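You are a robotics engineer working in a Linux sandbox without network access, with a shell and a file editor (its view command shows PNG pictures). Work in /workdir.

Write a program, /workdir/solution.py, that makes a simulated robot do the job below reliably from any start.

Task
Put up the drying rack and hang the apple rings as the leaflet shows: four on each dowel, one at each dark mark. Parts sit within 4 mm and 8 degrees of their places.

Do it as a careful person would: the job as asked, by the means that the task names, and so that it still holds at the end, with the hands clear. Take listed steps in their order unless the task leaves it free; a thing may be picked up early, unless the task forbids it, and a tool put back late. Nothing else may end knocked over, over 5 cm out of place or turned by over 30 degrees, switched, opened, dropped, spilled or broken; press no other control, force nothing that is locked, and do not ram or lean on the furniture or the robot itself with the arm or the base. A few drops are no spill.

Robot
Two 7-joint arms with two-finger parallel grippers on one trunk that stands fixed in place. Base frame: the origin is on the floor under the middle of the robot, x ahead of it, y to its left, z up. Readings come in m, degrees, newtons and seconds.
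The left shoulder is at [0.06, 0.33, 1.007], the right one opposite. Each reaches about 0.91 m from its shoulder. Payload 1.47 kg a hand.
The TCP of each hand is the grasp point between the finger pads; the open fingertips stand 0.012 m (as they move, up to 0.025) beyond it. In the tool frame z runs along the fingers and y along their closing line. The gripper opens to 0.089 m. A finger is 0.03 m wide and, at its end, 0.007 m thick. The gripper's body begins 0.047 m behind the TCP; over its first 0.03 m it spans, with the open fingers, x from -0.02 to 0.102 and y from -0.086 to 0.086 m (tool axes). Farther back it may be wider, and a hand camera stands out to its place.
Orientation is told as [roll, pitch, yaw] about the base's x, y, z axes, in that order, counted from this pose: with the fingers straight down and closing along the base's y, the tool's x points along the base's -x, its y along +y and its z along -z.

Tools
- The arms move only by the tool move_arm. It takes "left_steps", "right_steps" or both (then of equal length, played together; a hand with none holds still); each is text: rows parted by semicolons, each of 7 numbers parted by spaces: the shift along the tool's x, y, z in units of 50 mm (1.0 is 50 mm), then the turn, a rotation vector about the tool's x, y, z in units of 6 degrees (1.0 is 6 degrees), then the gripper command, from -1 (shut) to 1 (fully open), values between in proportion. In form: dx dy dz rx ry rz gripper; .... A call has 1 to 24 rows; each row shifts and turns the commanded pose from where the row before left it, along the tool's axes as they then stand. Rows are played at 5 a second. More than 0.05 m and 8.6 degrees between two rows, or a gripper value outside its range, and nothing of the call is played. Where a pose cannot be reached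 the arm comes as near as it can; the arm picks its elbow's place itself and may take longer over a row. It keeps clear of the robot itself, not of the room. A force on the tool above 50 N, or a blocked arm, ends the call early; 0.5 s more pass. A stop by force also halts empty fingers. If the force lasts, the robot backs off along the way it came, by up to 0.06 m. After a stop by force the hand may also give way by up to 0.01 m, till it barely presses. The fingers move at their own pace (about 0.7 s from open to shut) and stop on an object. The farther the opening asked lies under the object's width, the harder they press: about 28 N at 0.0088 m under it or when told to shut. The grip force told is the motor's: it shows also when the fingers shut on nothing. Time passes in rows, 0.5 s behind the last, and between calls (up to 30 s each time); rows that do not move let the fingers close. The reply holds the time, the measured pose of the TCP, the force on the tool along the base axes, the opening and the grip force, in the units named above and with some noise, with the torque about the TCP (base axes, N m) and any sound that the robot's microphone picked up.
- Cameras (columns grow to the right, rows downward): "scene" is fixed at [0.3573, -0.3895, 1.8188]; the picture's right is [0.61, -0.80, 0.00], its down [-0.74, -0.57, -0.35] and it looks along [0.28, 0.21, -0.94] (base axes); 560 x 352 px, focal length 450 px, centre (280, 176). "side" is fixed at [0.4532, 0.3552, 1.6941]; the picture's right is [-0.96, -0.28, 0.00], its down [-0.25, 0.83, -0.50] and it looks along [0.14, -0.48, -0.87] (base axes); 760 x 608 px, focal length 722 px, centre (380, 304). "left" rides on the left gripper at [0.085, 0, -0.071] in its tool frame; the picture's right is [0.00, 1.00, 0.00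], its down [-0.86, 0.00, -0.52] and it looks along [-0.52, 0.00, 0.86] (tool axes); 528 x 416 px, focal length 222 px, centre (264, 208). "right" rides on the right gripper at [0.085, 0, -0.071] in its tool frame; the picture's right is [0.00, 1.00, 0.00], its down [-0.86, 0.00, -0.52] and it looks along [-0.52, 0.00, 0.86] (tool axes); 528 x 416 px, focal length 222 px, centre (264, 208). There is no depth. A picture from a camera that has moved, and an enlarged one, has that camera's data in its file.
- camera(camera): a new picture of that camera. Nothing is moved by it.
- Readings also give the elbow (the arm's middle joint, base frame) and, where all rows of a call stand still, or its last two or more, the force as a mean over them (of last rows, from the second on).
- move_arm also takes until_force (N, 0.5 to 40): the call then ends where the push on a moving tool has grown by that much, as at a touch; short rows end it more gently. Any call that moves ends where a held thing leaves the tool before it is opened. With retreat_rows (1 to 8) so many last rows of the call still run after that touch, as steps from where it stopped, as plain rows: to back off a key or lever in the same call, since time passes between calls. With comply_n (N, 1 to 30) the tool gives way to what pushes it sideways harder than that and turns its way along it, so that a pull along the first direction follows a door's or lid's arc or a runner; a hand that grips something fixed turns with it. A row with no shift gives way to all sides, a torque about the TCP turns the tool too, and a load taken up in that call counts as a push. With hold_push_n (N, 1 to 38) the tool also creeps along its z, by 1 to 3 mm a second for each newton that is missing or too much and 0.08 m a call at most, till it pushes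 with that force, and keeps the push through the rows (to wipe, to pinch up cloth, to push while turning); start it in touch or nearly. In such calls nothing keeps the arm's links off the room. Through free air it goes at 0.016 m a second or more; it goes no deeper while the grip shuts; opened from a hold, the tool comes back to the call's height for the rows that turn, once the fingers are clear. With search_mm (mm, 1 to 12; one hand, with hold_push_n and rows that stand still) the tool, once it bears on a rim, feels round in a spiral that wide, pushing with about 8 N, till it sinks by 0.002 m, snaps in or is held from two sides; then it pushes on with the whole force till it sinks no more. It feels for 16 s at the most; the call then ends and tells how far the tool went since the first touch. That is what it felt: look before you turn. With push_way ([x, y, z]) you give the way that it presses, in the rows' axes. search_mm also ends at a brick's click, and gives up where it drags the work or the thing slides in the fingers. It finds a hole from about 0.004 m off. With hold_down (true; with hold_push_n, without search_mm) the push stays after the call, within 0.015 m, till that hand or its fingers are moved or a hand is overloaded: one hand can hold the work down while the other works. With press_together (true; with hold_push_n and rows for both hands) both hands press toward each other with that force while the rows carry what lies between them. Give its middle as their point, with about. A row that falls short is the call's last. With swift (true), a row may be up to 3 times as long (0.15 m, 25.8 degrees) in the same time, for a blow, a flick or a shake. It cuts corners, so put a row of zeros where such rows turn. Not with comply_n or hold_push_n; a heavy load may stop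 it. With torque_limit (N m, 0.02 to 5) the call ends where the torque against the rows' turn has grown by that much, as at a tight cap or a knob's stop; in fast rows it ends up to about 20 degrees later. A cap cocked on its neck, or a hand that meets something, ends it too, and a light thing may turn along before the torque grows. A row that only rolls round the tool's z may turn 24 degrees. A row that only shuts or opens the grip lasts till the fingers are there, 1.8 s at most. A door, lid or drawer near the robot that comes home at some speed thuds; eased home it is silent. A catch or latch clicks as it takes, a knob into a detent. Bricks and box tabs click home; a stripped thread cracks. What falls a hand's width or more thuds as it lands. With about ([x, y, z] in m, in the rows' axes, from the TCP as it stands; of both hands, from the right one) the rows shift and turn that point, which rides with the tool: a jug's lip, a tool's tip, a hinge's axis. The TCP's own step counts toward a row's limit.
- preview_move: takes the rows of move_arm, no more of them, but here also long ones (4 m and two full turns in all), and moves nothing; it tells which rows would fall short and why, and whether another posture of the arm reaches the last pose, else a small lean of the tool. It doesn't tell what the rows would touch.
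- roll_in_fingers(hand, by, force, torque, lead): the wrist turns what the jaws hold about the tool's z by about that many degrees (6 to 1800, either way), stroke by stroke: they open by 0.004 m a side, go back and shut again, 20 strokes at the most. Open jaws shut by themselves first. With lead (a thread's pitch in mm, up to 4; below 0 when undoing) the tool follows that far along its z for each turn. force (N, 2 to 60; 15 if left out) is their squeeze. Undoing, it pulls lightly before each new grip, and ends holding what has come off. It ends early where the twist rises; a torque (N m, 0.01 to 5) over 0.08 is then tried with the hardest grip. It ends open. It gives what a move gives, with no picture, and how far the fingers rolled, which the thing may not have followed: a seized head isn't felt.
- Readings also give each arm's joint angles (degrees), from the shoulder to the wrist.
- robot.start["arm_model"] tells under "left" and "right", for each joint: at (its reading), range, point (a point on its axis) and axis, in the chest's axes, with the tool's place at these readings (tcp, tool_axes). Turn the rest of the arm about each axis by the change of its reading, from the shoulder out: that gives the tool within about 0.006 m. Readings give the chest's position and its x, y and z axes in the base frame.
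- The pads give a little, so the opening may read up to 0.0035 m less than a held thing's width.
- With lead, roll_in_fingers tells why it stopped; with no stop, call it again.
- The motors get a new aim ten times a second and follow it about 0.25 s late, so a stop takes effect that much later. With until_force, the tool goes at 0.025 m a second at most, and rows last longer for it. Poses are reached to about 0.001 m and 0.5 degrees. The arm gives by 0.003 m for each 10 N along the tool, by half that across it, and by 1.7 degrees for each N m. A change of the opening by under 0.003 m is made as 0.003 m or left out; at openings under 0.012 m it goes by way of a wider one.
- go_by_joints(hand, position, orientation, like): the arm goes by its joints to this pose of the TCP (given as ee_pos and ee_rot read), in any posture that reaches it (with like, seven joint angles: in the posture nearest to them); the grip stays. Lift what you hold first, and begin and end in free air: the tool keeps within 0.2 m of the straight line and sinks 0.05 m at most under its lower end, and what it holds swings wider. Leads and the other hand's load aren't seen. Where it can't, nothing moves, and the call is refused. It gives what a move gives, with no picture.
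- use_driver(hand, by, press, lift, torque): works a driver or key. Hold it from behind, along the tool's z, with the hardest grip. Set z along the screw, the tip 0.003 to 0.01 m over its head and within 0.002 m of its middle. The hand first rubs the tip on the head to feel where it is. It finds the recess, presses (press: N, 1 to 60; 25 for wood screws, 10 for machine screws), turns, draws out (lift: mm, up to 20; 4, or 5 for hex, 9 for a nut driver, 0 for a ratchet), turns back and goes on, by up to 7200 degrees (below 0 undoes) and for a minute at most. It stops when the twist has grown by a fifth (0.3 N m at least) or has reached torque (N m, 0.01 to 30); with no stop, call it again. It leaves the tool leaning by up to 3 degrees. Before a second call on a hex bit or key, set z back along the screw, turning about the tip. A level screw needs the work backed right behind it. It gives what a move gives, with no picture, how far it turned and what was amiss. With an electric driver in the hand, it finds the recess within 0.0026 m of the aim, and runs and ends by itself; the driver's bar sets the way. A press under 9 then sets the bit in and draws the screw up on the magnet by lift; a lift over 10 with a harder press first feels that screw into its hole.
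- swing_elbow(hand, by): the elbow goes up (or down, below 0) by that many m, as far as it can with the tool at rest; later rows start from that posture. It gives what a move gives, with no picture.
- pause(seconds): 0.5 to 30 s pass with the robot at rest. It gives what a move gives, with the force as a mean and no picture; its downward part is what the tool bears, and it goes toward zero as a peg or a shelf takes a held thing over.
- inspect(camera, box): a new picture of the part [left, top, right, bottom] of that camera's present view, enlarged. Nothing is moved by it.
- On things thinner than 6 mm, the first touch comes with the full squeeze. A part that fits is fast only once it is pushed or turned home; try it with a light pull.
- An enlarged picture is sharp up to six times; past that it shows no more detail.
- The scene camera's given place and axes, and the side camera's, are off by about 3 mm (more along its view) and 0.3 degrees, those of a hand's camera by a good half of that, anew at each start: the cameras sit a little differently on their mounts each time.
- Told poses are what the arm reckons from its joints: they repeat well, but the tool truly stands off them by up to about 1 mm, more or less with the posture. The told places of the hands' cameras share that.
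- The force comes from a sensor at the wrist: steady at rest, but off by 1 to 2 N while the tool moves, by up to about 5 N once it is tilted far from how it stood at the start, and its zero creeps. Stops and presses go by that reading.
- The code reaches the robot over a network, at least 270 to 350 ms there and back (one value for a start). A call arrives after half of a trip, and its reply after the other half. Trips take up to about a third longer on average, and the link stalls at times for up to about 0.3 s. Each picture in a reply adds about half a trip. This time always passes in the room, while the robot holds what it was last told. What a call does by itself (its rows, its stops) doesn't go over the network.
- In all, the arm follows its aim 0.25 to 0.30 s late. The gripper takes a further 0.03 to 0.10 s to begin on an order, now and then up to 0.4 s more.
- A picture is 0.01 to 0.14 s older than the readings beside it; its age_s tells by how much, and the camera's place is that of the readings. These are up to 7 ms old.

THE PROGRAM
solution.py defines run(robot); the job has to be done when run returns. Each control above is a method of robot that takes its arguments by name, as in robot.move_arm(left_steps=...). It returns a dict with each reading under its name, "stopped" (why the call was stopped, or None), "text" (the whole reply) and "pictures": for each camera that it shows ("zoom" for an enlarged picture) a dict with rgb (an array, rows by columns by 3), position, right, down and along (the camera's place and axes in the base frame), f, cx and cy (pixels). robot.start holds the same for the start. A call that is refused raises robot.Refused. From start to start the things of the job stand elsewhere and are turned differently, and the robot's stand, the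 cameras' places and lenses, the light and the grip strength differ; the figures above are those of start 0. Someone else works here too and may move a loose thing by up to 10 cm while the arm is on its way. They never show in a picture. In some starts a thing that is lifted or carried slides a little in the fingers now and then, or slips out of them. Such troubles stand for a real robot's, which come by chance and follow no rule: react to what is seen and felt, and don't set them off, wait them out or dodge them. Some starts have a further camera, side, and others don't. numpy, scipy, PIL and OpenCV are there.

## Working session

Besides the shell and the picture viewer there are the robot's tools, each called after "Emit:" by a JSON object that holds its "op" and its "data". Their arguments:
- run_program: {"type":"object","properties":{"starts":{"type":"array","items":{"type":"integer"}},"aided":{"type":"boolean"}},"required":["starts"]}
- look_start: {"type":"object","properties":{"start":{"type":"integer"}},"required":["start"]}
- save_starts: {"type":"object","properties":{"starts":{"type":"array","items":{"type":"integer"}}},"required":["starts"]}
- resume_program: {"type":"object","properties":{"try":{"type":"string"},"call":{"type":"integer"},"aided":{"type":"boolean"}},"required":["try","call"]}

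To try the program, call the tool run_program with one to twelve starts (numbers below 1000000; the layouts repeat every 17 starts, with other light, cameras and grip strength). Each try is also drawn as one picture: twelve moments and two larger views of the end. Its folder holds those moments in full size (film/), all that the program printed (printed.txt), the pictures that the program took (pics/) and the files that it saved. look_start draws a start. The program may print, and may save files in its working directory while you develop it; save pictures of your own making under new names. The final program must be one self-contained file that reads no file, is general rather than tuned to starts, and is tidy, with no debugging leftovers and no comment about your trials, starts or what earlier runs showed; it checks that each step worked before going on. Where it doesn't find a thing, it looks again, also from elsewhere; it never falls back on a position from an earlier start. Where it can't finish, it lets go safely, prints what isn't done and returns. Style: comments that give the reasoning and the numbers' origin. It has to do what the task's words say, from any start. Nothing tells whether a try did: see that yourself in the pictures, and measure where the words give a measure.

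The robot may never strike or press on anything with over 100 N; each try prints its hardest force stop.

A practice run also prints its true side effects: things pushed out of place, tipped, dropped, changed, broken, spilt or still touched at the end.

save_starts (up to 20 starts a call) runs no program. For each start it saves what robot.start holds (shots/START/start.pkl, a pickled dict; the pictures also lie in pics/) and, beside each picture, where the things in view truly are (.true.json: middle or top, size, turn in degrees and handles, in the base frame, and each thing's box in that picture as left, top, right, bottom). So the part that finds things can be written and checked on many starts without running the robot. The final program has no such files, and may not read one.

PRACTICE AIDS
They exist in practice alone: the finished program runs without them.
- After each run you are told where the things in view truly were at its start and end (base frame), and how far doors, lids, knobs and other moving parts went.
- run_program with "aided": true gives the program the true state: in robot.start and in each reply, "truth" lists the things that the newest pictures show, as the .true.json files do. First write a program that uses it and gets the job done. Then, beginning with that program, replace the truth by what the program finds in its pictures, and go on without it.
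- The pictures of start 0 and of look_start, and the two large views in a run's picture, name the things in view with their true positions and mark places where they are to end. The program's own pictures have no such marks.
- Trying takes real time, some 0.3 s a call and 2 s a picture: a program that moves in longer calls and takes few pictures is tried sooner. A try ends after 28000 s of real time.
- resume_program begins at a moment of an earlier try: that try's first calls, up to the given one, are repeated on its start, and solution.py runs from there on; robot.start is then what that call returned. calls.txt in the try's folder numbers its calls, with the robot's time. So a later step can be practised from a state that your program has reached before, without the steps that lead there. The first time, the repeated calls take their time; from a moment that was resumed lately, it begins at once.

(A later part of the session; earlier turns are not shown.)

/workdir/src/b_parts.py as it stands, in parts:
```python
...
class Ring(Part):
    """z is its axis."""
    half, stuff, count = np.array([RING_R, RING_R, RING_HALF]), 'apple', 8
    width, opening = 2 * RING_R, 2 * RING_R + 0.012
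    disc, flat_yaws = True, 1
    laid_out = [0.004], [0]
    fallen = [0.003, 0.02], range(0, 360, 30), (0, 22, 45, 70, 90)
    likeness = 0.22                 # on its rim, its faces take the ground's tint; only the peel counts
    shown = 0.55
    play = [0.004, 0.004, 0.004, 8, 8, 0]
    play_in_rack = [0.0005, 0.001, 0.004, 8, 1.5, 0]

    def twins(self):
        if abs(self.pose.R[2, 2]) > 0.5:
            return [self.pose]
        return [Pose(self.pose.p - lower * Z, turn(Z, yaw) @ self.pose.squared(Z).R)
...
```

```bash
cd /workdir && cat runs/032_start102/printed.txt; awk '$1>=425 && $1<=520' runs/032_start102/log.txt | cut -c1-220; cat src/f_hand.py | head -330
```

```text
  463 TROUBLE the right arm fell short @ step work_on_row settle check_reached
  478 TROUBLE the right arm fell short @ travel go_low move check_reached
  427 > thread left 1 0.063
  438   m35 sight m Ring ok 0.90 130 moved [-0.2 -0.0 -0.0] 1.7 axis [0.2 88.4 -1.6]
  438   m36 tip 0.71 36 moved [-1.0 -0.0 0.6]
  449   m37 look_at_hung_ring s Ring ok 0.91 127 moved [0.8 -1.8 -0.1] 3.2 axis [2.5 87.3 0.7]
  449   m38 measure_dowel m Dowel ok 0.88 68 moved [-0.2 0.2 -0.0] 0.4 axis [-0.2 89.8 -0.0]
  449 > lay right 1
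  455   m39 find_base_again m Base ok 0.60 106 moved [-0.5 -3.7 0.0] 0.2 axis [-0.2 89.8 0.0]
  455   m40 measure_dowel m Dowel ok 0.74 122 moved [0.7 -0.1 -0.6] 0.4 axis [-0.6 89.4 -0.1]
  463 TROUBLE the right arm fell short @ step work_on_row settle check_reached
  463 > recover
  464 > survey list
  475   m41 drop_moved m Base ok 0.82 634 moved [-0.1 -5.2 0.0] 0.1 axis [-0.1 89.9 0.0]
  475   stock 2 5 missing [] gone []
  478 TROUBLE the right arm fell short @ travel go_low move check_reached
  478 > recover
  480 > survey list
  488   m42 drop_moved m Base ok 0.83 733 moved [-0.3 0.4 0.0] 0.1 axis [-0.2 89.8 0.0]
  488   stock 3 5 missing [] gone []
  491 > lay right 1
  497   m43 find_base_again m Base ok 0.86 113 moved [0.8 -0.1 0.0] 0.0 axis [-0.2 89.8 0.0]
  497   m44 measure_dowel m Dowel ok 0.77 125 moved [0.7 0.2 -0.4] 0.1 axis [0.0 89.9 0.1]
  507   guarded True went [0.2 0.9 -11.7] left [0.3 -0.3 -0.2] dF [0.3 0.1 0.5] T [-14.0 18.0 3.0]
  510 > true_row right 1
  510   m45 find_base_again m Base ok 0.86 135 moved [-0.0 -0.1 0.0] 0.0 axis [-0.2 89.8 0.0]
  510   m46 inspect_row s Dowel ok 0.88 88 moved [1.2 1.0 -0.6] 59.8 axis [-0.1 89.9 0.0]
  510   m47 inspect_row s Ring ok 0.85 129 moved [1.0 0.4 -0.9] 3.3 axis [10.7 79.3 0.2]
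  510   m48 inspect_row s Ring ok 0.81 120 moved [0.8 0.3 -0.8] 3.2 axis [-0.3 89.7 0.0]
  510   m49 inspect_row s Ring ok 0.81 48 moved [2.2 0.1 -0.5] 1.2 axis [6.3 83.6 -0.4]
  510   m50 inspect_row s Ring ok 0.81 115 moved [0.2 0.3 -0.6] 2.0 axis [1.0 89.0 -0.1]
  510 > shift_dowel right 1 0
# ---------------------------------------------------------------- arms and hands

class Arm:
    """The kinematics of one arm. The controller takes the least joint motion that follows the
    tool, and so does `solve`, so a move can be tried out here before it is made."""
    ELBOW_UP = np.array([[0, 10, 0, 120, 0, bend, 0.0] for bend in (25, -35)])     # wrist bent either way

    def __init__(self, start, name):
        model = start['arm_model'][name]
        chest = Pose(start['chest position'], np.array(start['chest axes']).T)
        self.at = np.array(model['at'])
        self.axes = unit(np.array(model['axis']) @ chest.R.T)
        self.points = chest.at(model['point'])
        x, _, z = np.array(model['tool_axes'])
        self.tool = chest * Pose(model['tcp'], frame(z, x))
        self.low, self.high = np.array(model['range']).T + [[8], [-8]]
        self.low[3] = 27            # the elbow is stretched at 23

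    def forward(self, q):
        """The tool's pose, and each joint's place and axis."""
        link, points, axes = Pose(np.zeros(3)), [], []
        for axis, point, angle in zip(self.axes, self.points, q - self.at):
            points.append(link.at(point))
            axes.append(link.R @ axis)
            R = turn(axis, angle)
            link = link * Pose(point - R @ point, R)
        return link * self.tool, np.array(points), np.array(axes)

    def strain(self, q):
        """How far each joint is into the margin at its ends."""
        return np.maximum(0, np.maximum(self.low - q, q - self.high))

    @staticmethod
    def twist(q):
        """How far the rolling joints are turned (they end at 175); a nearly stretched elbow counts alike."""
        return max(np.abs(q[::2]).max(), 200 - 1.5 * q[3])

    @staticmethod
    def is_tame(joints):
        """Whether the elbow stays up along a track. Where joints race, the arm passes near a
        singular posture, and which way the controller leaves that cannot be foretold."""
        elbow = np.abs(np.array(joints)[:, 2])
        return elbow.max() < max(30, elbow[0] + 5) and np.abs(np.diff(joints, axis=0)).max() < 18

    def solve(self, pose, q, upright=0):
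        """Joints near q for a pose, or None; the first `upright` steps also turn the elbow up."""
        low, high = np.minimum(self.low, q - 0.5), np.maximum(self.high, q + 0.5)     # it may start in the margin
        for i in range(40):
            tool, points, axes = self.forward(q)
            # 0.3 m weighs turns against shifts.
            miss = np.r_[pose.p - tool.p, 0.3 * np.radians(turn_of(pose.R @ tool.R.T))]
            settling = i < upright
            if norm(miss) < 3e-4 and not settling:
                return q
            J = np.vstack([np.cross(axes, tool.p - points).T, 0.3 * axes.T])
            inverse = J.T @ np.linalg.inv(J @ J.T + (1e-5 + 0.1 * miss @ miss) * np.eye(6))
            step = np.degrees(inverse @ miss)
            if settling:
                wish = -q * [0, 0, 0.5, 0, 0.1, 0, 0]
                step += wish - inverse @ J @ wish
            q = np.clip(q + step * min(1, 20 / np.abs(step).max()), low, high)
        return None

    def upright_postures(self, pose):
        """The elbow-up postures for a pose: the wrist can be bent either way."""
        first = next((q for q in (self.solve(pose, seed, 25) for seed in self.ELBOW_UP) if q is not None), None)
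        if first is None:
            return []
        flipped = first * [1, 1, 1, 1, 1, -1, 1]
        flipped[[4, 6]] -= 180 * np.sign(flipped[[4, 6]])
        second = self.solve(pose, np.clip(flipped, self.low, self.high), 25)
        return [first] if second is None or np.abs(second - first).max() < 15 else [first, second]


# One way to do a thing: the hand passes through the stops. `onward()` gives the poses that it must
# be able to reach afterwards, or None if there are none that would do.
Option = collections.namedtuple('Option', 'cost stops part onward', defaults=(None, tuple))


def path_through(stops, length, angle):
    """Poses along the straight lines from stop to stop (the first left out), at most so far apart."""
    poses = []
    for a, b in zip(stops, stops[1:]):
        distance, turned = a.gap_to(b)
        count = int(max(1, np.ceil(distance / length), np.ceil(turned / angle)))
        poses += [a.toward(b, (i + 1) / count) for i in range(count)]
    return poses


class Hand:
    WIDEST = 0.0888
    CRUISE = 0.875                              # the hung rings reach up to 0.858
    DOWNWARD = 31                               # the tool's tilt at which the camera looks straight down

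    def __init__(self, robot, world, name, readings):
        self.robot, self.world, self.name, self.readings = robot, world, name, readings
        self.side = 1 if name == 'left' else -1
        self.arm = Arm(robot.start, name)
        self.other = None
        self.asked = self.WIDEST
        self.load = {}                          # part -> its pose in tool axes; the gripped one first
        self.mount = self.pose.inverse() * told_camera(robot.start['pictures'][name])
        self.skins = {}
        self.tried = []                         # where the options ended that it has set out for

    # -- readings

    def read(self, key):
        return self.readings[f'{self.name}_{key}']

    @property
    def pose(self):
        told = Rotation.from_euler('xyz', self.read('ee_rot'), degrees=True).as_matrix()
        return Pose(self.read('ee_pos'), told @ np.diag([-1.0, 1.0, -1.0]))

    @property
    def joints(self):
        return np.array(self.read('joint angles'))

    @property
    def gap(self):
        return self.read('finger_gap')

    @property
    def held(self):
        return next(iter(self.load), None)

    @property
    def girth(self):
        """The links are up to 75 mm thick from their axes. The empty hand plans with 10 mm to spare,
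        so that its plan still holds when a part sits a little otherwise than foreseen."""
        return 0.075 if self.load else 0.085

    def note(self, reply):
        self.readings.update(reply)
        for hand in (self, self.other):
            for part, grip in hand.load.items():
                part.pose = hand.pose * grip
        return reply

    def carry(self, part):
        """From now on the part rides with the tool as it lies at present, and so do the rings on it."""
        for rider in [part, *(self.world.rings_on(part) if type(part) is Dowel else ())]:
            self.load[rider], rider.carried = self.pose.inverse() * rider.pose, True

    def unload(self, *parts):
        for part in parts or list(self.load):
            self.load.pop(part, None)
            part.carried = False

    def holds_something(self):
        """Fingers that stopped short of what was asked, and press, have something between them."""
        return self.gap > self.asked + (0.004 if self.asked == 0 else 0.0003) and self.read('grasp_force') > 0.5

    def blocks(self):
        return [b.moved(self.pose) for b in hand_blocks(self.gap)]

    # -- pictures

    def picture(self, raw, reply):
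        self.note(reply)
        joints = self.other.arm.forward(self.other.joints)[1]
        links = [Block(Pose((a + b) / 2, frame(b - a, X + 0.01)), [0.06, 0.06, norm(b - a) / 2 + 0.04])
                 for a, b in ((joints[3], joints[4]), (joints[4], joints[6]))]
        return Picture(raw, self.pose * self.mount, self.blocks() + self.other.blocks() + links)

    def look(self, points=None):
        """A picture; with points, one enlarged as far as it still shows them all."""
        if points is None:
            reply = self.robot.camera(camera=self.name)
            return self.picture(reply['pictures'][self.name], reply)
        lens = self.robot.start['pictures'][self.name]
        size = np.array(lens['rgb'].shape[1::-1])
        seen = (self.pose * self.mount).local(points)
        uv = np.clip([lens['cx'], lens['cy']] + lens['f'] * seen[:, :2] / np.maximum(seen[:, 2:], 0.01), 0, size)
        half = size * np.clip(((np.ptp(uv, axis=0) + 30) / size).max(), 0.2, 1) / 2
        middle = np.clip((uv.min(0) + uv.max(0)) / 2, half, size - half)
        reply = self.robot.inspect(camera=self.name, box=[int(round(v)) for v in (*(middle - half), *(middle + half))])
        return self.picture(reply['pictures']['zoom'], reply)

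    def look_at(self, *parts):
        return self.look(np.vstack([p.block().skin(0.05) for p in parts]))

    def regrip(self, pose):
        """The held part turns out to lie at a pose; what rides on it goes along."""
        change = pose * self.held.pose.inverse()
        for part in self.load:
            part.pose = change * part.pose
            self.load[part] = self.pose.inverse() * part.pose

    def measure_grip(self, pictures, play, reach=0.004, starts=()):
        """See how the held part sits. Between the pads it can only slide, and swing about the closing line."""
        world, part, tool = self.world, self.held, self.pose
        before = part.pose
        if not world.measure(part, pictures, play, reach, starts=starts):
            pads, slides = tool.at(fingertip(self.gap) * Z), (0, -0.004, 0.004, -0.008, 0.008)
            slid = [before.turned(turn(tool.R[:, 1], a), pads).shifted(tool.R @ [x, 0, z])
                    for a, x, z in itertools.product(range(-15, 16, 3), slides, slides)]
            if not world.seek(part, pictures, slid, play, reach, needed=0.7):
                return False
        found, part.pose = part.pose, before
        self.regrip(found)
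        return True

    def calibrate(self):
        """Find how the camera really sits on its mount, from where it sees the fingertips."""
        self.open(0.058)
        picture = self.look(self.pose.at([[0.015, s * 0.036, 0.02] for s in (-1, 1)]))
        tips = Fingertips(self.pose, self.gap)
        picture.hands = []
        starts = [tips.pose.shifted(np.array([a, 0, b]) @ picture.axes)
                  for a in (-0.003, -0.0015, 0, 0.0015, 0.003) for b in (-0.003, 0, 0.003)]
        pose, support, _ = best_fit(tips, [picture], [0.003, 0.003, 0.003, 0, 0, 0], 0.003, (), starts)
        if support > 0.8:
            self.mount = self.mount.shifted(-tips.pose.local(pose.p))
        return support > 0.8

    # -- planning

    def skin(self, gap, load):
        key = round(gap, 3)
        if key not in self.skins:
            self.skins[key] = np.vstack([b.skin(0.005 if b.pose.p[2] > -0.03 else 0.012) for b in hand_blocks(key)])
        return np.vstack([self.skins[key], *(Block(grip, p.half, p.disc).skin(0.008) for p, grip in load.items())])

    def room(self, poses, gap=None, target=None, load=None):
        """For each pose, how far hand and load stay from things (30 mm at most), and above table and mats."""
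        load = self.load if load is None else load
        skin = self.skin(self.gap if gap is None else gap, load)
        world = self.world
        things = [p.block() for p in world.parts() if p not in load and p is not target]
        things += world.rest + self.other.blocks()
        mats = [Block(m.pose, MAT_HALF + [0.003, 0.003, 0]) for m in world.all(Mat)]     # their edges are known to 2 mm
        rooms, heights = [], []
        for pose in poses:
            points = pose.at(skin)
            low, high = points.min(0) - 0.03, points.max(0) + 0.03

            def nearest(blocks):
                for block in blocks:
                    size = np.abs(block.pose.R) @ block.half
                    if np.all(block.pose.p + size > low) and np.all(block.pose.p - size < high):
                        yield block.distance(points).min()
            rooms.append(min([0.03, world.distance_to_tall(points).min(), *nearest(things)]))
            heights.append(min([points[:, 2].min() - TABLE, *nearest(mats)]))
        return np.array(rooms), np.array(heights)

    def arm_room(self, q):
        """How far the axes of elbow, forearm and wrist stay from walls, table and high parts. A part
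        only ever meets the wrist's housing, which is 25 mm thinner than the links. The forearm
        keeps 40 mm more from a wall: beside the robot, out of sight, a door frame may stand out."""
        _, joints, axes = self.arm.forward(q)
        forearm = pointing(axes[4], joints[3] - joints[4])
        points = np.array([joints[6], joints[4], joints[4] + 0.15 * forearm, joints[4] + 0.3 * forearm, joints[3]])
        high = [p for p in self.world.parts() if p.pose.p[2] > TABLE + 0.03 and p not in self.load]
        near = [p.block().distance(joints[4]) + 0.025 for p in high if norm(p.pose.p - joints[4]) < 0.2]
        return min([*self.world.distance_to_tall(points) - [0, 0, 0.04, 0.04, 0.04], points[:, 2].min() - TABLE, *near])

    def follow(self, stops, q, steered=True):
        """Poses and joints along straight moves from stop to stop, or None if the arm cannot make
        them: either steered with the elbow up, or as the controller would by itself."""
        needed, allowed = min(self.girth, self.arm_room(q) - 0.002), self.arm.strain(q) + 1
        track = [(stops[0], q)]
        for pose in path_through(stops, 0.04, 6):
            q = self.arm.solve(pose, q, 2 if steered else 0)
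            if q is None or self.arm_room(q) < needed or np.any(self.arm.strain(q) > allowed):
                return None
            track.append((pose, q))
        return track

    def postures(self, *stops):
        """Elbow-up joints for the first pose from which the arm can go on through the others,
        each with the worst twist on the way; the least twisted first."""
        tracks = [self.follow(stops, q) for q in self.arm.upright_postures(stops[0]) if self.arm_room(q) > self.girth]
        return sorted(((max(self.arm.twist(q) for _, q in t), t[0][1]) for t in tracks if t), key=lambda found: found[0])

    def is_free(self, poses, needed):
        for start in range(3):      # every third pose first, so that a blocked way is soon dropped
            rooms, heights = self.room(poses[start::3])
            if np.any(rooms < needed) or np.any(heights < 0.003):
                return False
        return True

    def way_up(self, pose, more):
        """Stops from a pose to where hand and load pass over the finished rack, and that much more.
        Where the arm is stretched, the way leans toward its shoulder."""
        lowest = pose.at(self.skin(self.gap, self.load))[:, 2].min()
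        rise = max(0, self.CRUISE - lowest) + more
        outward = (pose.p - self.arm.points[1]) * [1, 1, 0]
        lean = np.clip(norm(outward) - 0.74, 0, 0.06 + more)
        top = pose.shifted(rise * Z - lean * unit(outward))
        return [pose, pose.shifted(min(rise, 0.02) * Z), top] if lean else [pose, top]

    def low_ways(self, goal):
        """Stops of free ways to the goal on straight lines: direct, else level and round what
        stands between, else as little higher as need be. They never bend toward the table's edge,
        and a load that has to go up does so as far from that edge as it can."""
        here = self.pose
        needed = min(0.008, self.room([here, goal])[0].min() - 0.001)
        aside = unit(np.cross(Z, goal.p - here.p + 1e-6 * X))
        rise = (goal.p[2] - here.p[2]) * Z
        ways = []
        if self.load and rise[2] > 0.008 and here.p[0] < min(0.65, goal.p[0] - 0.05):
            bends = [here.toward(goal.shifted(-rise), share).shifted(by * aside)
                     for share, by in itertools.product(np.arange(0.2, 0.9, 0.1), np.arange(-0.06, 0.061, 0.02))]
            ways += [[here, bend, bend.shifted(rise), goal] for bend in sorted(bends, key=lambda b: -min(b.p[0], 0.65))
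                     if bend.p[0] > here.p[0] + 0.01]
        ways.append([here, goal])
        for height in max(here.p[2], goal.p[2]) + np.array([0, 0.015, 0.04, 0.07, 0.1, 0.15]):
            up, over = (p.shifted((height - p.p[2]) * Z) for p in (here, goal))
            bends = [up.toward(over, share).shifted(sign * by * aside)
                     for by, sign, share in itertools.product((0.025, 0.05, 0.09), (1, -1), (0.5, 0.15, 0.85))]
            ways.append([here, up, over, goal])
            ways += [[here, up, bend, over, goal] for bend in bends if bend.p[0] >= min(here.p[0], goal.p[0])]
        return (way for way in ways if self.is_free(path_through(way, 0.012, 5), needed))

    def swing_is_free(self, start, end):
        """Whether the arm can go by its joints, which all turn evenly, from one posture to another."""
        joints = np.linspace(start, end, 3 + int(np.abs(end - start).max() / 3))
        rooms, heights = self.room([self.arm.forward(q)[0] for q in joints])
        return (rooms.min() >= min(0.018, rooms[0] - 0.002, rooms[-1] - 0.002)
                and heights.min() > max(0.008, min(heights[0], heights[-1], self.CRUISE - TABLE) - 0.012)
                and min(self.arm_room(q) for q in joints) > min(self.girth, self.arm_room(start) - 0.002))

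    def hops(self, track):
        """The few places on a track between which the arm can go by its joints."""
        while len(track) > 1:
            start = track[0][1]
            far = next((i for i in range(len(track) - 1, 1, -1)
                        if np.abs(track[i][1] - start).max() < 50 and self.swing_is_free(start, track[i][1])), 1)
```

```bash
cd /workdir && sed -i 's/likeness = 0.22   /likeness = 0.29   /' src/b_parts.py && sed -n 330,640p src/f_hand.py
```

```text
                        if np.abs(track[i][1] - start).max() < 50 and self.swing_is_free(start, track[i][1])), 1)
            track = track[far:]
            yield track[0]

    def high_way(self, goal, then):
        """A free way up, across by the joints and down: the stops up, the joints, the stops down."""
        here = self.pose
        needed = min(0.012, self.room([here, goal])[0].min() - 0.001)
        for more in (0, 0.03, 0.06, 0.1, 0.15):
            up, down = self.way_up(here, more), self.way_up(goal, more)[::-1]
            track = self.follow(up, self.joints, steered=False)
            if track and self.is_free(path_through(up, 0.015, 5) + path_through(down, 0.015, 5), needed):
                for _, end in self.postures(*down, *then):
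                    if self.swing_is_free(track[-1][1], end):
                        return up, end, down
        return None

    def choose(self, options, gap, load=None):
        """The best of some options, or None. Each millimetre of room up to 12 makes up for a cost
        of 1, a posture near the arm's limits adds up to 5, and so does each like try before."""
        best, least = None, np.inf
        for option in sorted(options, key=lambda o: o.cost):
            if option.cost - 12 >= least:
                break
            stops = option.stops
            rooms, heights = self.room([stops[0], *path_through(stops, 0.02, 10)], gap, option.part, load)
            alike = sum(stops[-1].is_near(pose, 0.015, 7) for pose in self.tried)
            cost = option.cost - 1000 * min(rooms.min(), 0.012) + 5 * alike
            if cost < least and rooms.min() > 0.0015 and heights.min() > 0.0004 and self.postures(*stops):
                onward = option.onward()
                for twist, _ in self.postures(*stops, *onward)[:1] if onward is not None else ():
                    if cost + max(0, twist - 130) / 8 < least:
                        best, least = option, cost + max(0, twist - 130) / 8
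        return best

    # -- moving

    @property
    def home(self):
        return self.viewpoint(-0.17, 0.32)

    def viewpoint(self, ahead, aside, height=0.28):
        """A pose for looking down on the table, from the middle of the work; the elbow keeps off a wall."""
        x, y, _ = self.world.middle + [ahead, self.side * aside, 0]
        return Pose([x, np.clip(y, -0.42, 0.42), TABLE + height], leaning(0, 35))

    def play(self, rows, **options):
        grip = 2 * self.asked / self.WIDEST - 1
        text = '; '.join(' '.join(f'{v:.5f}' for v in (*row, grip)) for row in rows)
        return self.note(self.robot.move_arm(**{f'{self.name}_steps': text}, **options))

    def open(self, gap):
        """Set the opening, and wait for the fingers (0.7 s for the whole way, 5 rows a second)."""
        rows = 2 + int(abs(self.gap - gap) / 0.02)
        self.asked = gap
        return self.play([np.zeros(6)] * rows)

    def move(self, *stops, pace=0.04, guard=None):
        """Go straight from stop to stop, `pace` per row at most, starting and ending each gently.
        With a guard (N), returns False where the tool met that force on the way."""
        rows, last = [], self.pose
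        for start, stop in zip((last, *stops), stops):
            distance, turned = start.gap_to(stop)
            if stop is not stops[-1] and distance < 0.001 and turned < 0.5:
                continue
            count = int(np.ceil(max(distance / pace, turned / min(8, 250 * pace), 0.1) * (1 if guard else np.pi / 2)))
            for i in range(1, count + 1):
                pose = start.toward(stop, i / count if guard else (1 - np.cos(np.pi * i / count)) / 2)
                rows.append((np.r_[last.local(pose.p) / 0.05, turn_of(last.R.T @ pose.R) / 6], stop))
                last = pose
        for i in range(0, len(rows), 24):
            reply = self.play([r[0] for r in rows[i:i + 24]], **({'until_force': guard} if guard else {}))
            if guard and 'as much as was asked' in (reply['stopped'] or ''):
                return False
            self.check(reply)
        self.check_reached(stops[-1], 0.015)
        return True

    def check_reached(self, goal, within):
        if norm(self.pose.p - goal.p) > within:
            raise Trouble(f'the {self.name} arm fell short')

    def check(self, reply):
        if 'left the tool' in (reply['stopped'] or '') or any(h.load and h.gap < 0.004 for h in (self, self.other)):
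            raise Trouble('a hand lost what it held')
        if reply['stopped']:
            raise Trouble(f'the {self.name} arm was stopped: {reply["stopped"]}')

    def settle(self, goal, within=0.0005):
        """Joint friction leaves the tool up to 2 mm off; nudge it until the readings agree."""
        for _ in range(4):
            if not self.pose.is_near(goal, within, 600 * within):
                self.move(goal, pace=0.01)
        self.check_reached(goal, 0.003)

    def feel_down(self):
        """Let the arm feel round in a spiral for the hole under what it holds."""
        self.play([np.zeros(6)] * 2, hold_push_n=10, search_mm=4, push_way=(-Z @ self.pose.R).tolist())

    def approach(self, options, gap, pace=0.04):
        """Go to the first stop of the best option to which there is a way; returns that, or None."""
        options = list(options)
        for _ in range(6):
            choice = self.choose(options, gap)
            if not choice:
                break
            if self.go(choice.stops[0], [*choice.stops[1:], *choice.onward()], pace):
                self.tried.append(choice.stops[-1])
                return choice
            options = [o for o in options if not o.stops[0].is_near(choice.stops[0], 0.03, 14)]
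        return None

    def travel(self, goal, then=(), pace=0.04):
        if not self.go(goal, then, pace):
            raise Trouble(f'the {self.name} hand has no free way')

    def go(self, goal, then=(), pace=0.04):
        """Go to a pose through free air, in a posture from which the poses `then` can be reached;
        False if there is no such way.

        A load is carried low, so that it would not fall far. The empty hand makes long ways over
        the top and by the joints, which puts the elbow up again: on straight lines the posture
        creeps toward the joints' ends.
        """
        direct = self.load or self.pose.is_near(goal, 0.13, 25)
        return ((direct and self.go_low(goal, then, pace)) or self.go_high(goal, then)
                or (not direct and self.go_low(goal, then, pace))
                or (not self.load and bool(self.postures(goal, *then)) and self.go_high(self.home, ())
                    and (self.go_high(goal, then) or self.go_low(goal, then, pace))))

    def go_low(self, goal, then, pace):
        for way in itertools.islice(self.low_ways(goal), 4):
            track = self.follow(way, self.joints, steered=False)
            if track and self.arm.is_tame([q for _, q in track]) and self.follow([goal, *then], track[-1][1]):
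                self.move(*way[1:], pace=pace)
                return True
            # Left to itself the controller would throw the elbow out: set the posture on the way.
            track = self.follow(way, self.joints)
            if track and self.follow([goal, *then], track[-1][1]):
                return all(self.swing(*hop) for hop in self.hops(track))
        return False

    def go_high(self, goal, then):
        way = self.high_way(goal, then) if len(self.load) < 2 else None        # hung rings must stay level
        if not way:
            return False
        up, joints, (over, *down) = way
        if self.pose.gap_to(up[-1])[0] > 0.003:
            self.move(*up[1:], pace=0.03)
        if not self.swing(over, joints):
            return False
        if over.gap_to(goal)[0] > 0.001:
            self.move(*down, pace=0.03)
        return True

    def swing(self, pose, joints, splits=2):
        told = Rotation.from_matrix(pose.R @ np.diag([-1.0, 1.0, -1.0])).as_euler('xyz', degrees=True)
        try:
            reply = self.robot.go_by_joints(hand=self.name, position=pose.p.tolist(), orientation=told.tolist(),
                                            like=joints.tolist())
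        except self.robot.Refused:
            # A long swing that is refused may be granted in halves.
            half = (self.joints + joints) / 2
            return splits > 0 and self.swing(self.arm.forward(half)[0], half, splits - 1) and self.swing(pose, joints, splits - 1)
        self.check(self.note(reply))
        return True

    def raise_elbow(self):
        """From a low posture the elbow would swing out sideways, where a wall may be."""
        if abs(self.read('elbow')[1]) > 0.43:
            self.note(self.robot.swing_elbow(hand=self.name, by=0.2))

    def make_way(self):
        """Leave the middle of the table to the other hand."""
        if not self.load and (self.side * (self.pose.p - self.world.middle)[1] < 0.2 or self.pose.p[2] < 0.97):
            self.travel(self.home)

    def back_off(self):
        """Leave wherever the empty hand is by the clearest way: up, back along the fingers, or between."""
        here = self.pose
        ways = [here.shifted(0.05 * unit(a * Z - b * here.R[:, 2])) for a, b in ((1, 0), (1, 1), (0, 1))]
        ways = [way for way in ways if self.follow([here, way], self.joints, steered=False)] or ways
        way = max(ways, key=lambda w: np.minimum(self.room(path_through([here, w], 0.005, 5))[0], 0.005).sum())
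        self.move(way, pace=0.01, guard=6)

    def grasp(self, part, width=None):
        """Close on a part; False if the fingers did not stop at its width."""
        width = width or part.width
        asked = width - RING_GIVE if type(part) is Ring else 0
        for _ in range(3):
            if not self.open(asked)['stopped']:
                break
            self.open(width + 0.006)            # a touch that flickered has halted the fingers
        if not self.holds_something():
            self.play([np.zeros(6)] * 2)        # the gripper is at times 0.4 s late
        if self.holds_something() and width - 0.004 < self.gap < width + 0.002:
            self.carry(part)
            return True
        return False

    def still_holds(self):
        """Close again, since a stop halts the fingers, and feel whether the load is between them."""
        gap = self.gap
        self.open(self.asked)
        return self.holds_something() and self.gap > gap - 0.003

    def release(self, gap):
        self.unload()
        self.open(gap)
        if self.gap < gap - 0.003:
            self.play([np.zeros(6)] * 3)

    def let_go(self):
        """The last resort: lower the load until it touches something, and leave it there."""
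        self.move(self.pose.shifted((TABLE - self.pose.p[2]) * Z), pace=0.005, guard=3)
        self.release(self.held.opening)
        self.back_off()
```

```bash
cd /workdir && awk '$1>=180 && $1<=450' runs/032_start102/log.txt | cut -c1-200; grep -n "" runs/032_start102/calls.txt | awk -F'[ :]+' '{print}' | sed -n 1,3p; ls runs/032_start102/film
```

```text
  180 > insert right -1 -1
  184   m14 insert m Post ok 0.80 27 moved [-0.8 0.0 1.0] 1.2 axis [1.3 0.1 88.7]
  184   m15 find_base_again m Base ok 0.91 40 moved [-1.0 0.5 0.0] 0.5 axis [-0.4 89.6 0.0]
  193   guarded False went [-0.4 0.1 -3.9] left [0.6 -0.3 -23.3] dF [0.0 -0.2 -0.1] T [-1.0 7.0 -1.0] J [-99.0 -85.0 93.0 120.0 120.0 53.0 -51.0]
  211   felt [0.7 -0.6 -15.1] None
  215   m16 insert m Post ok 0.89 47 moved [-0.7 0.2 0.8] 0.7 axis [-0.5 0.0 89.5]
  215 > take_dowel right 1
  227   m17 look_closely s Dowel ok 0.91 107 moved [2.2 -1.2 2.7] 0.2 axis [-3.6 86.4 -0.1]
  232   guarded True went [1.2 0.5 -20.5] left [-0.9 0.0 -0.9] dF [-0.2 1.2 0.2] T [-6.0 9.0 3.0]
  236   grasp True 0.0081 28.1 J [9.0 53.0 -20.0 74.0 -133.0 -56.0 54.0]
  251   m18 measure_dowel m Dowel ok 0.85 70 moved [-2.4 -0.3 0.5] 0.4 axis [-0.7 89.3 -0.3]
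  253 > take_ring left -0.063
  263   m19 look_closely s Ring ok 0.97 150 moved [2.6 -0.0 -0.6] 0.0 axis [-0.0 -0.0 90.0]
  270   guarded True went [0.0 -0.5 -22.5] left [0.3 0.5 0.4] dF [0.1 0.0 0.0] T [-14.0 8.0 -23.0]
  271   grasp True 0.0551 3.3 J [27.0 56.0 -3.0 99.0 15.0 -32.0 -5.0]
  275 > thread left 1 -0.063
  280   hop left True [-2.0 46.0 23.0 109.0 -8.0 -18.0 71.0] [-1.0 0.0 4.0 0.0 10.0 -0.0 -10.0]
  286   m20 sight m Ring ok 0.71 129 moved [-0.5 -0.1 0.6] 6.7 axis [4.1 85.6 -1.5]
  286   m21 tip 0.78 36 moved [1.9 0.0 -0.1]
  302   m22 look_at_hung_ring s Ring ok 0.77 126 moved [1.5 -6.7 -0.6] 7.6 axis [7.9 82.1 -0.1]
  302   m23 measure_dowel m Dowel ok 0.86 154 moved [1.7 0.4 -1.0] 0.8 axis [0.9 88.7 -0.9]
  305 > take_ring left -0.021
  316   m24 look_closely s Ring ok 0.97 150 moved [1.6 0.3 0.4] 0.0 axis [-0.0 -0.0 90.0]
  322   guarded True went [-0.2 0.5 -22.2] left [0.2 0.0 -0.2] dF [-0.4 -0.1 0.3] T [-14.0 10.0 -24.0]
  324   grasp True 0.0551 4.8 J [32.0 46.0 -0.0 123.0 20.0 -46.0 -4.0]
  329 > thread left 1 -0.021
  340   m25 sight m Ring ok 0.88 129 moved [0.4 -0.0 0.0] 1.8 axis [-0.3 83.2 6.8]
  340   m26 tip 0.76 36 moved [-2.7 -0.0 2.7]
  357   m27 look_at_hung_ring s Ring ok 0.82 129 moved [1.5 -1.6 -0.5] 3.3 axis [-4.8 85.2 0.2]
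  357   m28 measure_dowel m Dowel ok 0.88 117 moved [1.4 0.0 -1.1] 0.2 axis [-1.6 88.4 0.5]
  359 > take_ring left 0.021
  369   m29 look_closely s Ring ok 0.96 150 moved [1.9 0.5 -0.9] 0.0 axis [7.9 0.0 82.1]
  374   guarded True went [-0.7 -0.3 -24.0] left [0.3 0.3 1.1] dF [0.0 0.2 -0.1] T [-15.0 13.0 -20.0]
  376   grasp True 0.0562 7.6 J [6.0 57.0 7.0 89.0 -1.0 -16.0 -5.0]
  380 > thread left 1 0.021
  391   m30 sight m Ring ok 0.84 133 moved [-0.1 -0.0 -0.1] 2.5 axis [-0.9 87.4 -2.4]
  391   m31 tip 0.76 36 moved [-1.0 -0.0 0.7]
  405   m32 look_at_hung_ring s Ring ok 0.84 127 moved [0.2 -0.7 -0.0] 5.7 axis [5.2 84.8 0.6]
  405   m33 measure_dowel m Dowel ok 0.89 99 moved [-0.2 -0.1 -0.1] 0.9 axis [0.3 89.7 -0.1]
  408 > take_ring left 0.063
  416   m34 look_closely s Ring ok 0.96 150 moved [1.3 0.5 -0.8] 0.0 axis [-0.0 -0.0 90.0]
  421   guarded True went [-1.2 0.4 -21.9] left [0.8 0.0 -0.3] dF [0.0 -0.1 0.1] T [-16.0 9.0 -25.0]
  422   grasp True 0.0555 3.8 J [12.0 42.0 -0.0 133.0 -3.0 -52.0 0.0]
  427 > thread left 1 0.063
  438   m35 sight m Ring ok 0.90 130 moved [-0.2 -0.0 -0.0] 1.7 axis [0.2 88.4 -1.6]
  438   m36 tip 0.71 36 moved [-1.0 -0.0 0.6]
  449   m37 look_at_hung_ring s Ring ok 0.91 127 moved [0.8 -1.8 -0.1] 3.2 axis [2.5 87.3 0.7]
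  449   m38 measure_dowel m Dowel ok 0.88 68 moved [-0.2 0.2 -0.0] 0.4 axis [-0.2 89.8 -0.0]
  449 > lay right 1
1:1 1.7 s swing_elbow
2:2 5.9 s go_by_joints
3:3 7.8 s move_arm
00_0s.png
01_42s.png
02_77s.png
03_118s.png
04_176s.png
05_266s.png
06_335s.png
07_462s.png
08_634s.png
09_784s.png
10_918s.png
11_1020s.png
```

View /workdir/runs/032_start102/film/07_462s.png

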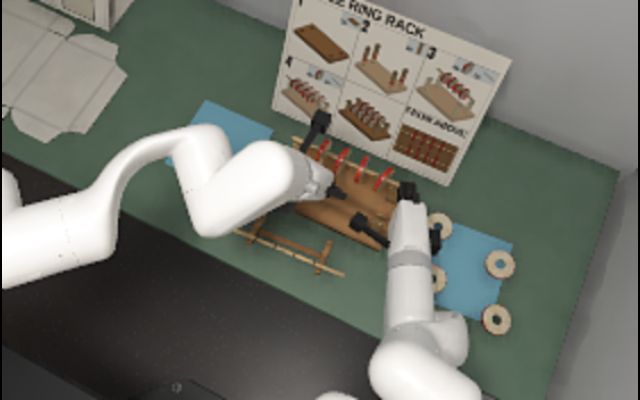

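```bash
cd /workdir && awk '$2>=425 && $2<=512' runs/032_start102/calls.txt | cut -c1-200; cat src/z_dev.py
```

```text
231 427.2 s move_arm
232 433.1 s move_arm
233 435.4 s move_arm
234 438.2 s move_arm
235 438.6 s inspect
236 440.2 s move_arm
237 442.8 s move_arm
238 443.9 s move_arm
239 445.0 s move_arm
240 446.6 s move_arm
241 448.7 s move_arm
242 449.1 s inspect
243 449.8 s inspect
244 451.5 s move_arm
245 453.9 s go_by_joints
246 455.2 s move_arm
247 455.6 s inspect
248 456.1 s inspect
249 458.5 s move_arm
250 459.6 s move_arm
251 460.8 s move_arm
252 461.9 s move_arm
253 463.1 s move_arm
254 464.4 s move_arm
255 464.8 s camera
256 465.3 s camera
257 466.8 s move_arm
258 468.8 s go_by_joints
259 469.2 s camera
260 471.2 s go_by_joints
261 471.6 s camera
262 474.6 s go_by_joints
263 475.0 s camera
264 478.1 s move_arm
265 480.2 s move_arm
266 480.6 s camera
267 481.2 s camera
268 483.3 s go_by_joints
269 483.7 s camera
270 485.5 s go_by_joints
271 485.9 s camera
272 488.0 s go_by_joints
273 488.5 s camera
274 490.7 s move_arm
275 491.9 s move_arm
276 495.4 s go_by_joints
277 496.9 s move_arm
278 497.4 s inspect
279 498.0 s inspect
280 500.4 s move_arm
281 501.6 s move_arm
282 502.7 s move_arm
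283 503.8 s move_arm
284 504.9 s move_arm
285 507.0 s move_arm
286 508.6 s move_arm
287 510.5 s move_arm
288 510.9 s inspect

# ---- development instrumentation
import pickle as _pk, sys as _sys, traceback as _tb
_T={'n':0, 'job':None, 'log':[], 'stock':[], 'calls':0}
def _say(*a):
    j=_T['job'];print('%5.0f'%(j.left.readings['time'] if j else 0),*a)
def _mm(v): return '['+' '.join('%.1f'%x for x in np.atleast_1d(v)*1000)+']'
def _dg(v): return '['+' '.join('%.1f'%x for x in np.atleast_1d(v))+']'
_KIND={'Base':'rack base','Post':'forked','Dowel':'wooden dowel','Ring':'apple ring','Mat':'blue'}
_note=Hand.note
def _n(self,reply):
    for l in reply.get('text','').split('\n'):
        if any(k in l for k in ('short by','leant','thud','sound','heard','blocked','left the tool','keeps clear','itself')): _say('!',self.name,l[:200])
    return _note(self,reply)
Hand.note=_n
_pic=Hand.picture
def _p(self,raw,reply):
    p=_pic(self,raw,reply);p.raw=raw;p.hand=self.name;p.truth=reply.get('truth');return p
Hand.picture=_p
def _strip(p): return dict(hand=p.hand,eye=p.eye,told=np.array(p.raw['position']),axes=p.axes,f=p.f,cx=p.raw['cx'],cy=p.raw['cy'],hands=[(b.pose.p,b.pose.R,b.half,b.disc) for b in p.hands])
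def _truth(kind,p,pictures):
    tr=[t for q in pictures for t in (q.truth or []) if _KIND[kind] in t['name'] and 'centre' in t]
    return min(tr,key=lambda t:norm(t['centre']-p)) if tr else None
_fit=fit
def fit(*a,**k):
    r=_fit(*a,**k)
    if _T.get('best') is None or r[1]>_T['best'][1]: _T['best']=r
    return r
def _logged(name):
    f=getattr(World,name)
    def g(self,part,pictures,*a,**k):
        before=part.pose;_T['best']=None
        ok=f(self,part,pictures,*a,**k)
        who=_sys._getframe(1);who=(who.f_back if who.f_code.co_name in('measure_grip','measure_base','measure_hung_ring') else who).f_code.co_name
        if who=='confirm' or _T['best'] is None: return ok
        pose,support,count=_T['best'];kind=type(part).__name__;t=_truth(kind,pose.p,pictures)
        ax=2 if kind in('Ring','Post') else 1
        _say('  m%d'%_T['n'],who,name[0],kind,'ok' if ok else 'FAIL','%.2f'%support,count,'moved',_mm(pose.p-before.p),'%.1f'%before.gap_to(pose)[1],*(('err',_mm(pose.p-t['centre']),'true',t['yaw'],t['tilt']) if t else ()),'axis',_dg(np.degrees(np.arcsin(np.clip(pose.R[:,ax],-1,1)))))
        _T['log'].append(dict(n=_T['n'],who=who,kind=kind,before=(before.p,before.R),after=(pose.p,pose.R),play=a[0 if name=='measure' else 1],support=support,truth=t,others=[(b.pose.p,b.pose.R,b.half,b.disc) for b in self.others(part)],pics=[_strip(p) for p in pictures]))
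        _T['n']+=1
        return ok
    setattr(World,name,g)
_logged('measure');_logged('seek')
def _things(w): return [(type(p).__name__,p.pose.p,p.pose.R,p.carried) for p in w.things]
_ts=World.search
def _t(self,pictures,*a,**k):
    old={id(t):t.pose for t in self.things};keep=list(self.things)
    _T['stock'].append(dict(things=_things(self),pics=[_strip(p) for p in pictures],truth=[t for p in pictures for t in p.truth or []],bare=self.bare.copy()))
    _ts(self,pictures,*a,**k)
    _say('  stock',len(_T['stock'])-1,len(pictures),'missing',[k.__name__ for k in self.missing()],'gone',[(type(t).__name__,_mm(t.pose.p)) for t in keep if t not in self.things])
    for t in self.things:
        kind=type(t).__name__;tr=_truth(kind,t.pose.p,pictures)
        if (len(keep)>1 and (id(t) not in old or old[id(t)].gap_to(t.pose)[0]>.003)) or (tr and norm(t.pose.p-tr['centre'])>.004):
            _say('    thing',kind,'new' if id(t) not in old else 'old',_mm(t.pose.p),'z',_dg(t.pose.R[:,2]),*(('err',_mm(t.pose.p-tr['centre']),tr['yaw'],tr['tilt']) if tr else ()))
World.search=_t
_fg=World.forget
def _f2(self,*parts):
    _say('  forget',*[(type(t).__name__,_mm(t.pose.p)) for t in parts],_sys._getframe(1).f_code.co_name);_fg(self,*parts)
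World.forget=_f2
_sr=World.search_rack
def _sr2(self,picture):
    keep=list(self.things);_sr(self,picture);_say('  rack found',*[(type(t).__name__,_mm(t.pose.p)) for t in self.things if t not in keep])
World.search_rack=_sr2
_bf=best_fit
def best_fit(part,pictures,*a):
    r=_bf(part,pictures,*a)
    if type(part) is Tip:
        _say('  m%d'%_T['n'],'tip %.2f'%r[1],r[2],'moved',_mm(r[0].p-part.pose.p))
        _T['log'].append(dict(n=_T['n'],who='tip',kind='Tip',before=(part.pose.p,part.pose.R),after=(r[0].p,r[0].R),support=r[1],others=[],pics=[_strip(p) for p in pictures]));_T['n']+=1
    return r
_fd=Hand.feel_down
def _fd2(self):
    p=self.pose;_fd(self);_say('  felt',_mm(self.pose.p-p.p),self.readings['stopped'])
Hand.feel_down=_fd2
def _trace(cls,name):
    f=getattr(cls,name)
    def g(self,*a,**k):
        _say('>',name,*[getattr(x,'name',round(x,4) if isinstance(x,(int,float)) else type(x).__name__) for x in a])
        return f(self,*a,**k)
    setattr(cls,name,g)
for _f in 'set_post insert take_dowel take_ring thread lay shift_dowel lift_dowel survey recover move_hung_ring look_from_both_sides set_down true_row look_over_rack finish'.split():
    if hasattr(Job,_f): _trace(Job,_f)
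_fe=Job.fetch
def _fe2(self,hand,parts,grips):
    if parts: _say('> fetch',hand.name,*[type(p).__name__+_mm(p.pose.p) for p in parts])
    return _fe(self,hand,parts,grips)
Job.fetch=_fe2
_ti=Trouble.__init__
def _tr(self,*a):
    _ti(self,*a);_say('TROUBLE',*a,'@',*[f.name for f in _tb.extract_stack() if len(f.name)>3 and f.name[0] not in '_<'][-4:])
Trouble.__init__=_tr
def _at(self,action,*arguments,times=1):
    def act(*a):
        try: action(*a)
        except Trouble: raise
        except Exception: print('EXC Error',_tb.format_exc()[-900:]);raise
    return _at0(self,act,*arguments,times=times)
_at0=Job.attempt;Job.attempt=_at
_sw=Hand.go_high
def _s(self,goal,then):
    r=_sw(self,goal,then)
    if not r: _say('  swing failed',self.name,_mm(goal.p),_dg(self.joints))
    return r
Hand.go_high=_s
_sw2=Hand.swing
def _s2(self,pose,joints,splits=2):
    r=_sw2(self,pose,joints,splits)
    if not r or splits<2 or np.abs(self.joints-joints).max()>8: _say('  hop',self.name,r,_dg(joints.round()),_dg((self.joints-joints).round()))
    return r
Hand.swing=_s2
_grasp=Hand.grasp
def _g(self,*a):
    r=_grasp(self,*a);_say('  grasp',r,self.gap,self.read('grasp_force'),'J',_dg(self.joints.round()));return r
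Hand.grasp=_g
_mv=Hand.move
def _mv2(self,*stops,pace=0.04,guard=None):
    f0=np.array(self.read('ft_force'));p0=self.pose
    r=_mv(self,*stops,pace=pace,guard=guard)
    if guard: _say('  guarded',r,'went',_mm(self.pose.p-p0.p),'left',_mm(stops[-1].p-self.pose.p),'dF',_dg(np.array(self.read('ft_force'))-f0),'T',_dg(100*np.array(self.read('torque'))),*(() if r else ('J',_dg(self.joints.round()))))
    return r
Hand.move=_mv2
_cal=Hand.calibrate
def _c(self):
    r=_cal(self);_say('  calibrate',self.name,r,_mm(self.mount.p));return r
Hand.calibrate=_c
_ro=Job.rings_off
def _ro2(self,row,share):
    r=_ro(self,row,share);bed=self.world.base.bed(row);R=self.world.rings_on(self.world.dowel_in(row))
    _say('  errors',row,_mm(self.shift_of(row)),_mm([bed.local(x.pose.p)[1]-m for x,m in zip(R,MARKS)]),_dg([angle_between(pointing(x.pose.R[:,2],Y),bed.R[:,1]) for x in R]),len(r));return r
Job.rings_off=_ro2
def _report(robot,job):
    T=[t for c in ('scene','left','right') for t in robot.camera(camera=c).get('truth',[]) if 'centre' in t]
    T=list({(t['name'],tuple(t['centre'])):t for t in T}.values())
    b=[t for t in T if 'rack base' in t['name']]
    if not b: return
    B=Pose(b[0]['centre'],turn(Z,b[0]['yaw']+90))
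    for k in ('forked','wooden','apple'):
        print('END',k,*['%s y%d t%d'%(_mm(B.local(np.array(t['centre']))).replace('.0',''),(t['yaw']-b[0]['yaw']+45)%90-45,t['tilt']) for t in sorted(T,key=lambda t:(round(B.local(np.array(t['centre']))[0],1),t['centre'][1])) if k in t['name'] and t.get('yaw') is not None])
_init=Job.__init__
def _i(self,robot):
    _init(self,robot);_T['job']=self
Job.__init__=_i
_run=run
def run(robot):
    import io,contextlib
    buf=io.StringIO()
    with contextlib.redirect_stdout(buf):
        try:
            if '_inject' in globals(): _inject(robot)
            _run(robot)
        except Exception: print('EXC',_tb.format_exc()[-900:])
        _say('finished')
        if 'truth' in robot.start: _report(robot,_T['job'])
    open('log.txt','w').write(buf.getvalue());_pk.dump(_T['log'],open('fits.pkl','wb'));_pk.dump(_T['stock'],open('stock.pkl','wb'))
    print('\n'.join(l[:120] for l in buf.getvalue().split('\n') if 'TROUBLE' in l or 'Error' in l or 'not done' in l)[-300:])
```

```bash
cd /workdir && cat > solution.py <<'E'
def run(robot):
    print(robot.start['text'][:1500])
    for c in ('scene','side','left','right'):
        try: robot.camera(camera=c)
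        except Exception as e: print(c,e)
    try: robot.inspect(camera='scene',box=[270,130,450,300])
    except Exception as e: print(e)
    r=robot.pause(seconds=1); print(r['text'][:900])
E
```

```text
(no output)
```

Emit:
{"op": "resume_program", "data": {"try": "032_start102", "call": 251}}

```text
start 102: the program ran to its end; ended at 466 s after 6 calls; force stops 0; side effects: ar post4 is still touched; ar dowel2 is still touched; picture: runs/033_start102/film.png
truly, at the start (base frame, m): drying rack base middle [0.724, -0.151, 0.76], turned -91.0 degrees; forked post middle [0.556, 0.164, 0.793], turned -115.0 degrees; forked post middle [0.563, 0.091, 0.793], turned -80.0 degrees; forked post middle [0.573, -0.338, 0.793], turned -98.0 degrees; forked post middle [0.554, -0.383, 0.793], turned -68.0 degrees; wooden dowel middle [0.564, -0.121, 0.768], turned -87.0 degrees; apple ring middle [0.646, 0.199, 0.76], turned -86.0 degrees; apple ring middle [0.643, 0.067, 0.76], turned -61.0 degrees; apple ring middle [0.814, 0.162, 0.758], turned -103.0 degrees; apple ring middle [0.756, 0.072, 0.76], turned -90.0 degrees; wooden dowel middle [0.608, -0.119, 0.768], turned -87.0 degrees; apple ring middle [0.644, -0.404, 0.76], turned -86.0 degrees; apple ring middle [0.627, -0.545, 0.759], turned 53.0 degrees; apple ring middle [0.75, -0.375, 0.76], turned 108.0 degrees; apple ring middle [0.731, -0.515, 0.76], turned 143.0 degrees; dowel rest middle [0.586, -0.12, 0.759], turned -87.0 degrees
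truly, at the end (base frame, m): drying rack base middle [0.721, -0.16, 0.76], turned -90.0 degrees; forked post middle [0.683, -0.055, 0.798], turned -90.0 degrees; forked post middle [0.759, -0.054, 0.798], turned -90.0 degrees; forked post middle [0.683, -0.265, 0.798], turned -91.0 degrees; forked post middle [0.76, -0.265, 0.798], turned -90.0 degrees; wooden dowel middle [0.564, -0.121, 0.768], turned -87.0 degrees; apple ring middle [0.759, -0.109, 0.846], turned -3.0 degrees; apple ring middle [0.76, -0.193, 0.845], turned 1.0 degrees; apple ring middle [0.759, -0.15, 0.846], turned -6.0 degrees; apple ring middle [0.76, -0.24, 0.844], turned -17.0 degrees; wooden dowel middle [0.759, -0.17, 0.851], turned -89.0 degrees; apple ring middle [0.644, -0.404, 0.76], turned -86.0 degrees; apple ring middle [0.627, -0.545, 0.759], turned 53.0 degrees; apple ring middle [0.75, -0.375, 0.76], turned 108.0 degrees; apple ring middle [0.731, -0.515, 0.76], turned 143.0 degrees; small blue board middle [0.692, -0.446, 0.753], turned -86.0 degrees
truly, parts that move: white tart box lid flap turns from 90 (shut) to 0 (open) degrees: 0 at the start, 0 to 0 on the way, 0 at the end
time: 460.8
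left_ee_pos: [0.6503, -0.1322, 0.9689]
left_ee_rot: [0.3, 23.0, -179.5]
left_ft_force: [0.1, 0.4, -0.4]
left_torque: [-0.08, 0.01, -0.03]
left_finger_gap: 0.0699
left_grasp_force: 0.1
left_joint angles: [43.6, 48.0, -2.8, 52.9, -14.7, 62.4, 47.4]
left_elbow: [0.245, 0.158, 1.1638]
right_ee_pos: [0.7456, -0.2938, 0.855]
right_ee_rot: [71.6, 7.4, -70.5]
right_ft_force: [0.1, -0.5, 14.9]
right_torque: [0.17, 0.07, 0.05]
right_finger_gap: 0.0081
right_grasp_force: 27.9
right_joint angles: [-8.6, 51.0, -1.4, 106.9, -38.2, -54.1, -67.1]
right_elbow: [0.318, -0.37, 1.1511]
right joints allow a turn about the tool's z of: [360.0, -200.0]
chest position: [-0.0001, 0.0002, 1.0071]
chest axes: [[1.0, 0.0, 0.0004], [0.0, 1.0, -0.0001], [-0.0004, 0.0001, 1.0]]
time: 465.4
left_ee_pos: [0.6503, -0.1322, 0.9689]
left_ee_rot: [0.3, 23.0, -179.5]
left_ft_force: [0.3, 0.6, -0.5]
left_mean force: [0.28, 0.59, -0.47]
left_torque: [-0.1, 0.03, -0.03]
left_finger_gap: 0.0699
left_grasp_force: 0.1
left_joint angles: [43.6, 48.0, -2.8, 52.9, -14.7, 62.4, 47.4]
left_elbow: [0.245, 0.158, 1.1638]
right_ee_pos: [0.7457, -0.2938, 0.855]
right_ee_rot: [71.6, 7.4, -70.5]
right_ft_force: [0.4, -0.4, 14.4]
right_mean force: [0.19, -0.47, 14.35]
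right_torque: [0.16, 0.04, 0.02]
right_finger_gap: 0.0081
right_grasp_force: 28.1
right_joint angles: [-8.6, 51.0, -1.4, 106.9, -38.3, -54.1, -67.0]
right_elbow: [0.318, -0.37, 1.1511]
chest position: [-0.0001, 0.0002, 1.0071]
chest axes: [[1.0, 0.0, 0.0003], [0.0, 1.0, -0.0001], [-0.0003, 0.0001, 1.0]]
```

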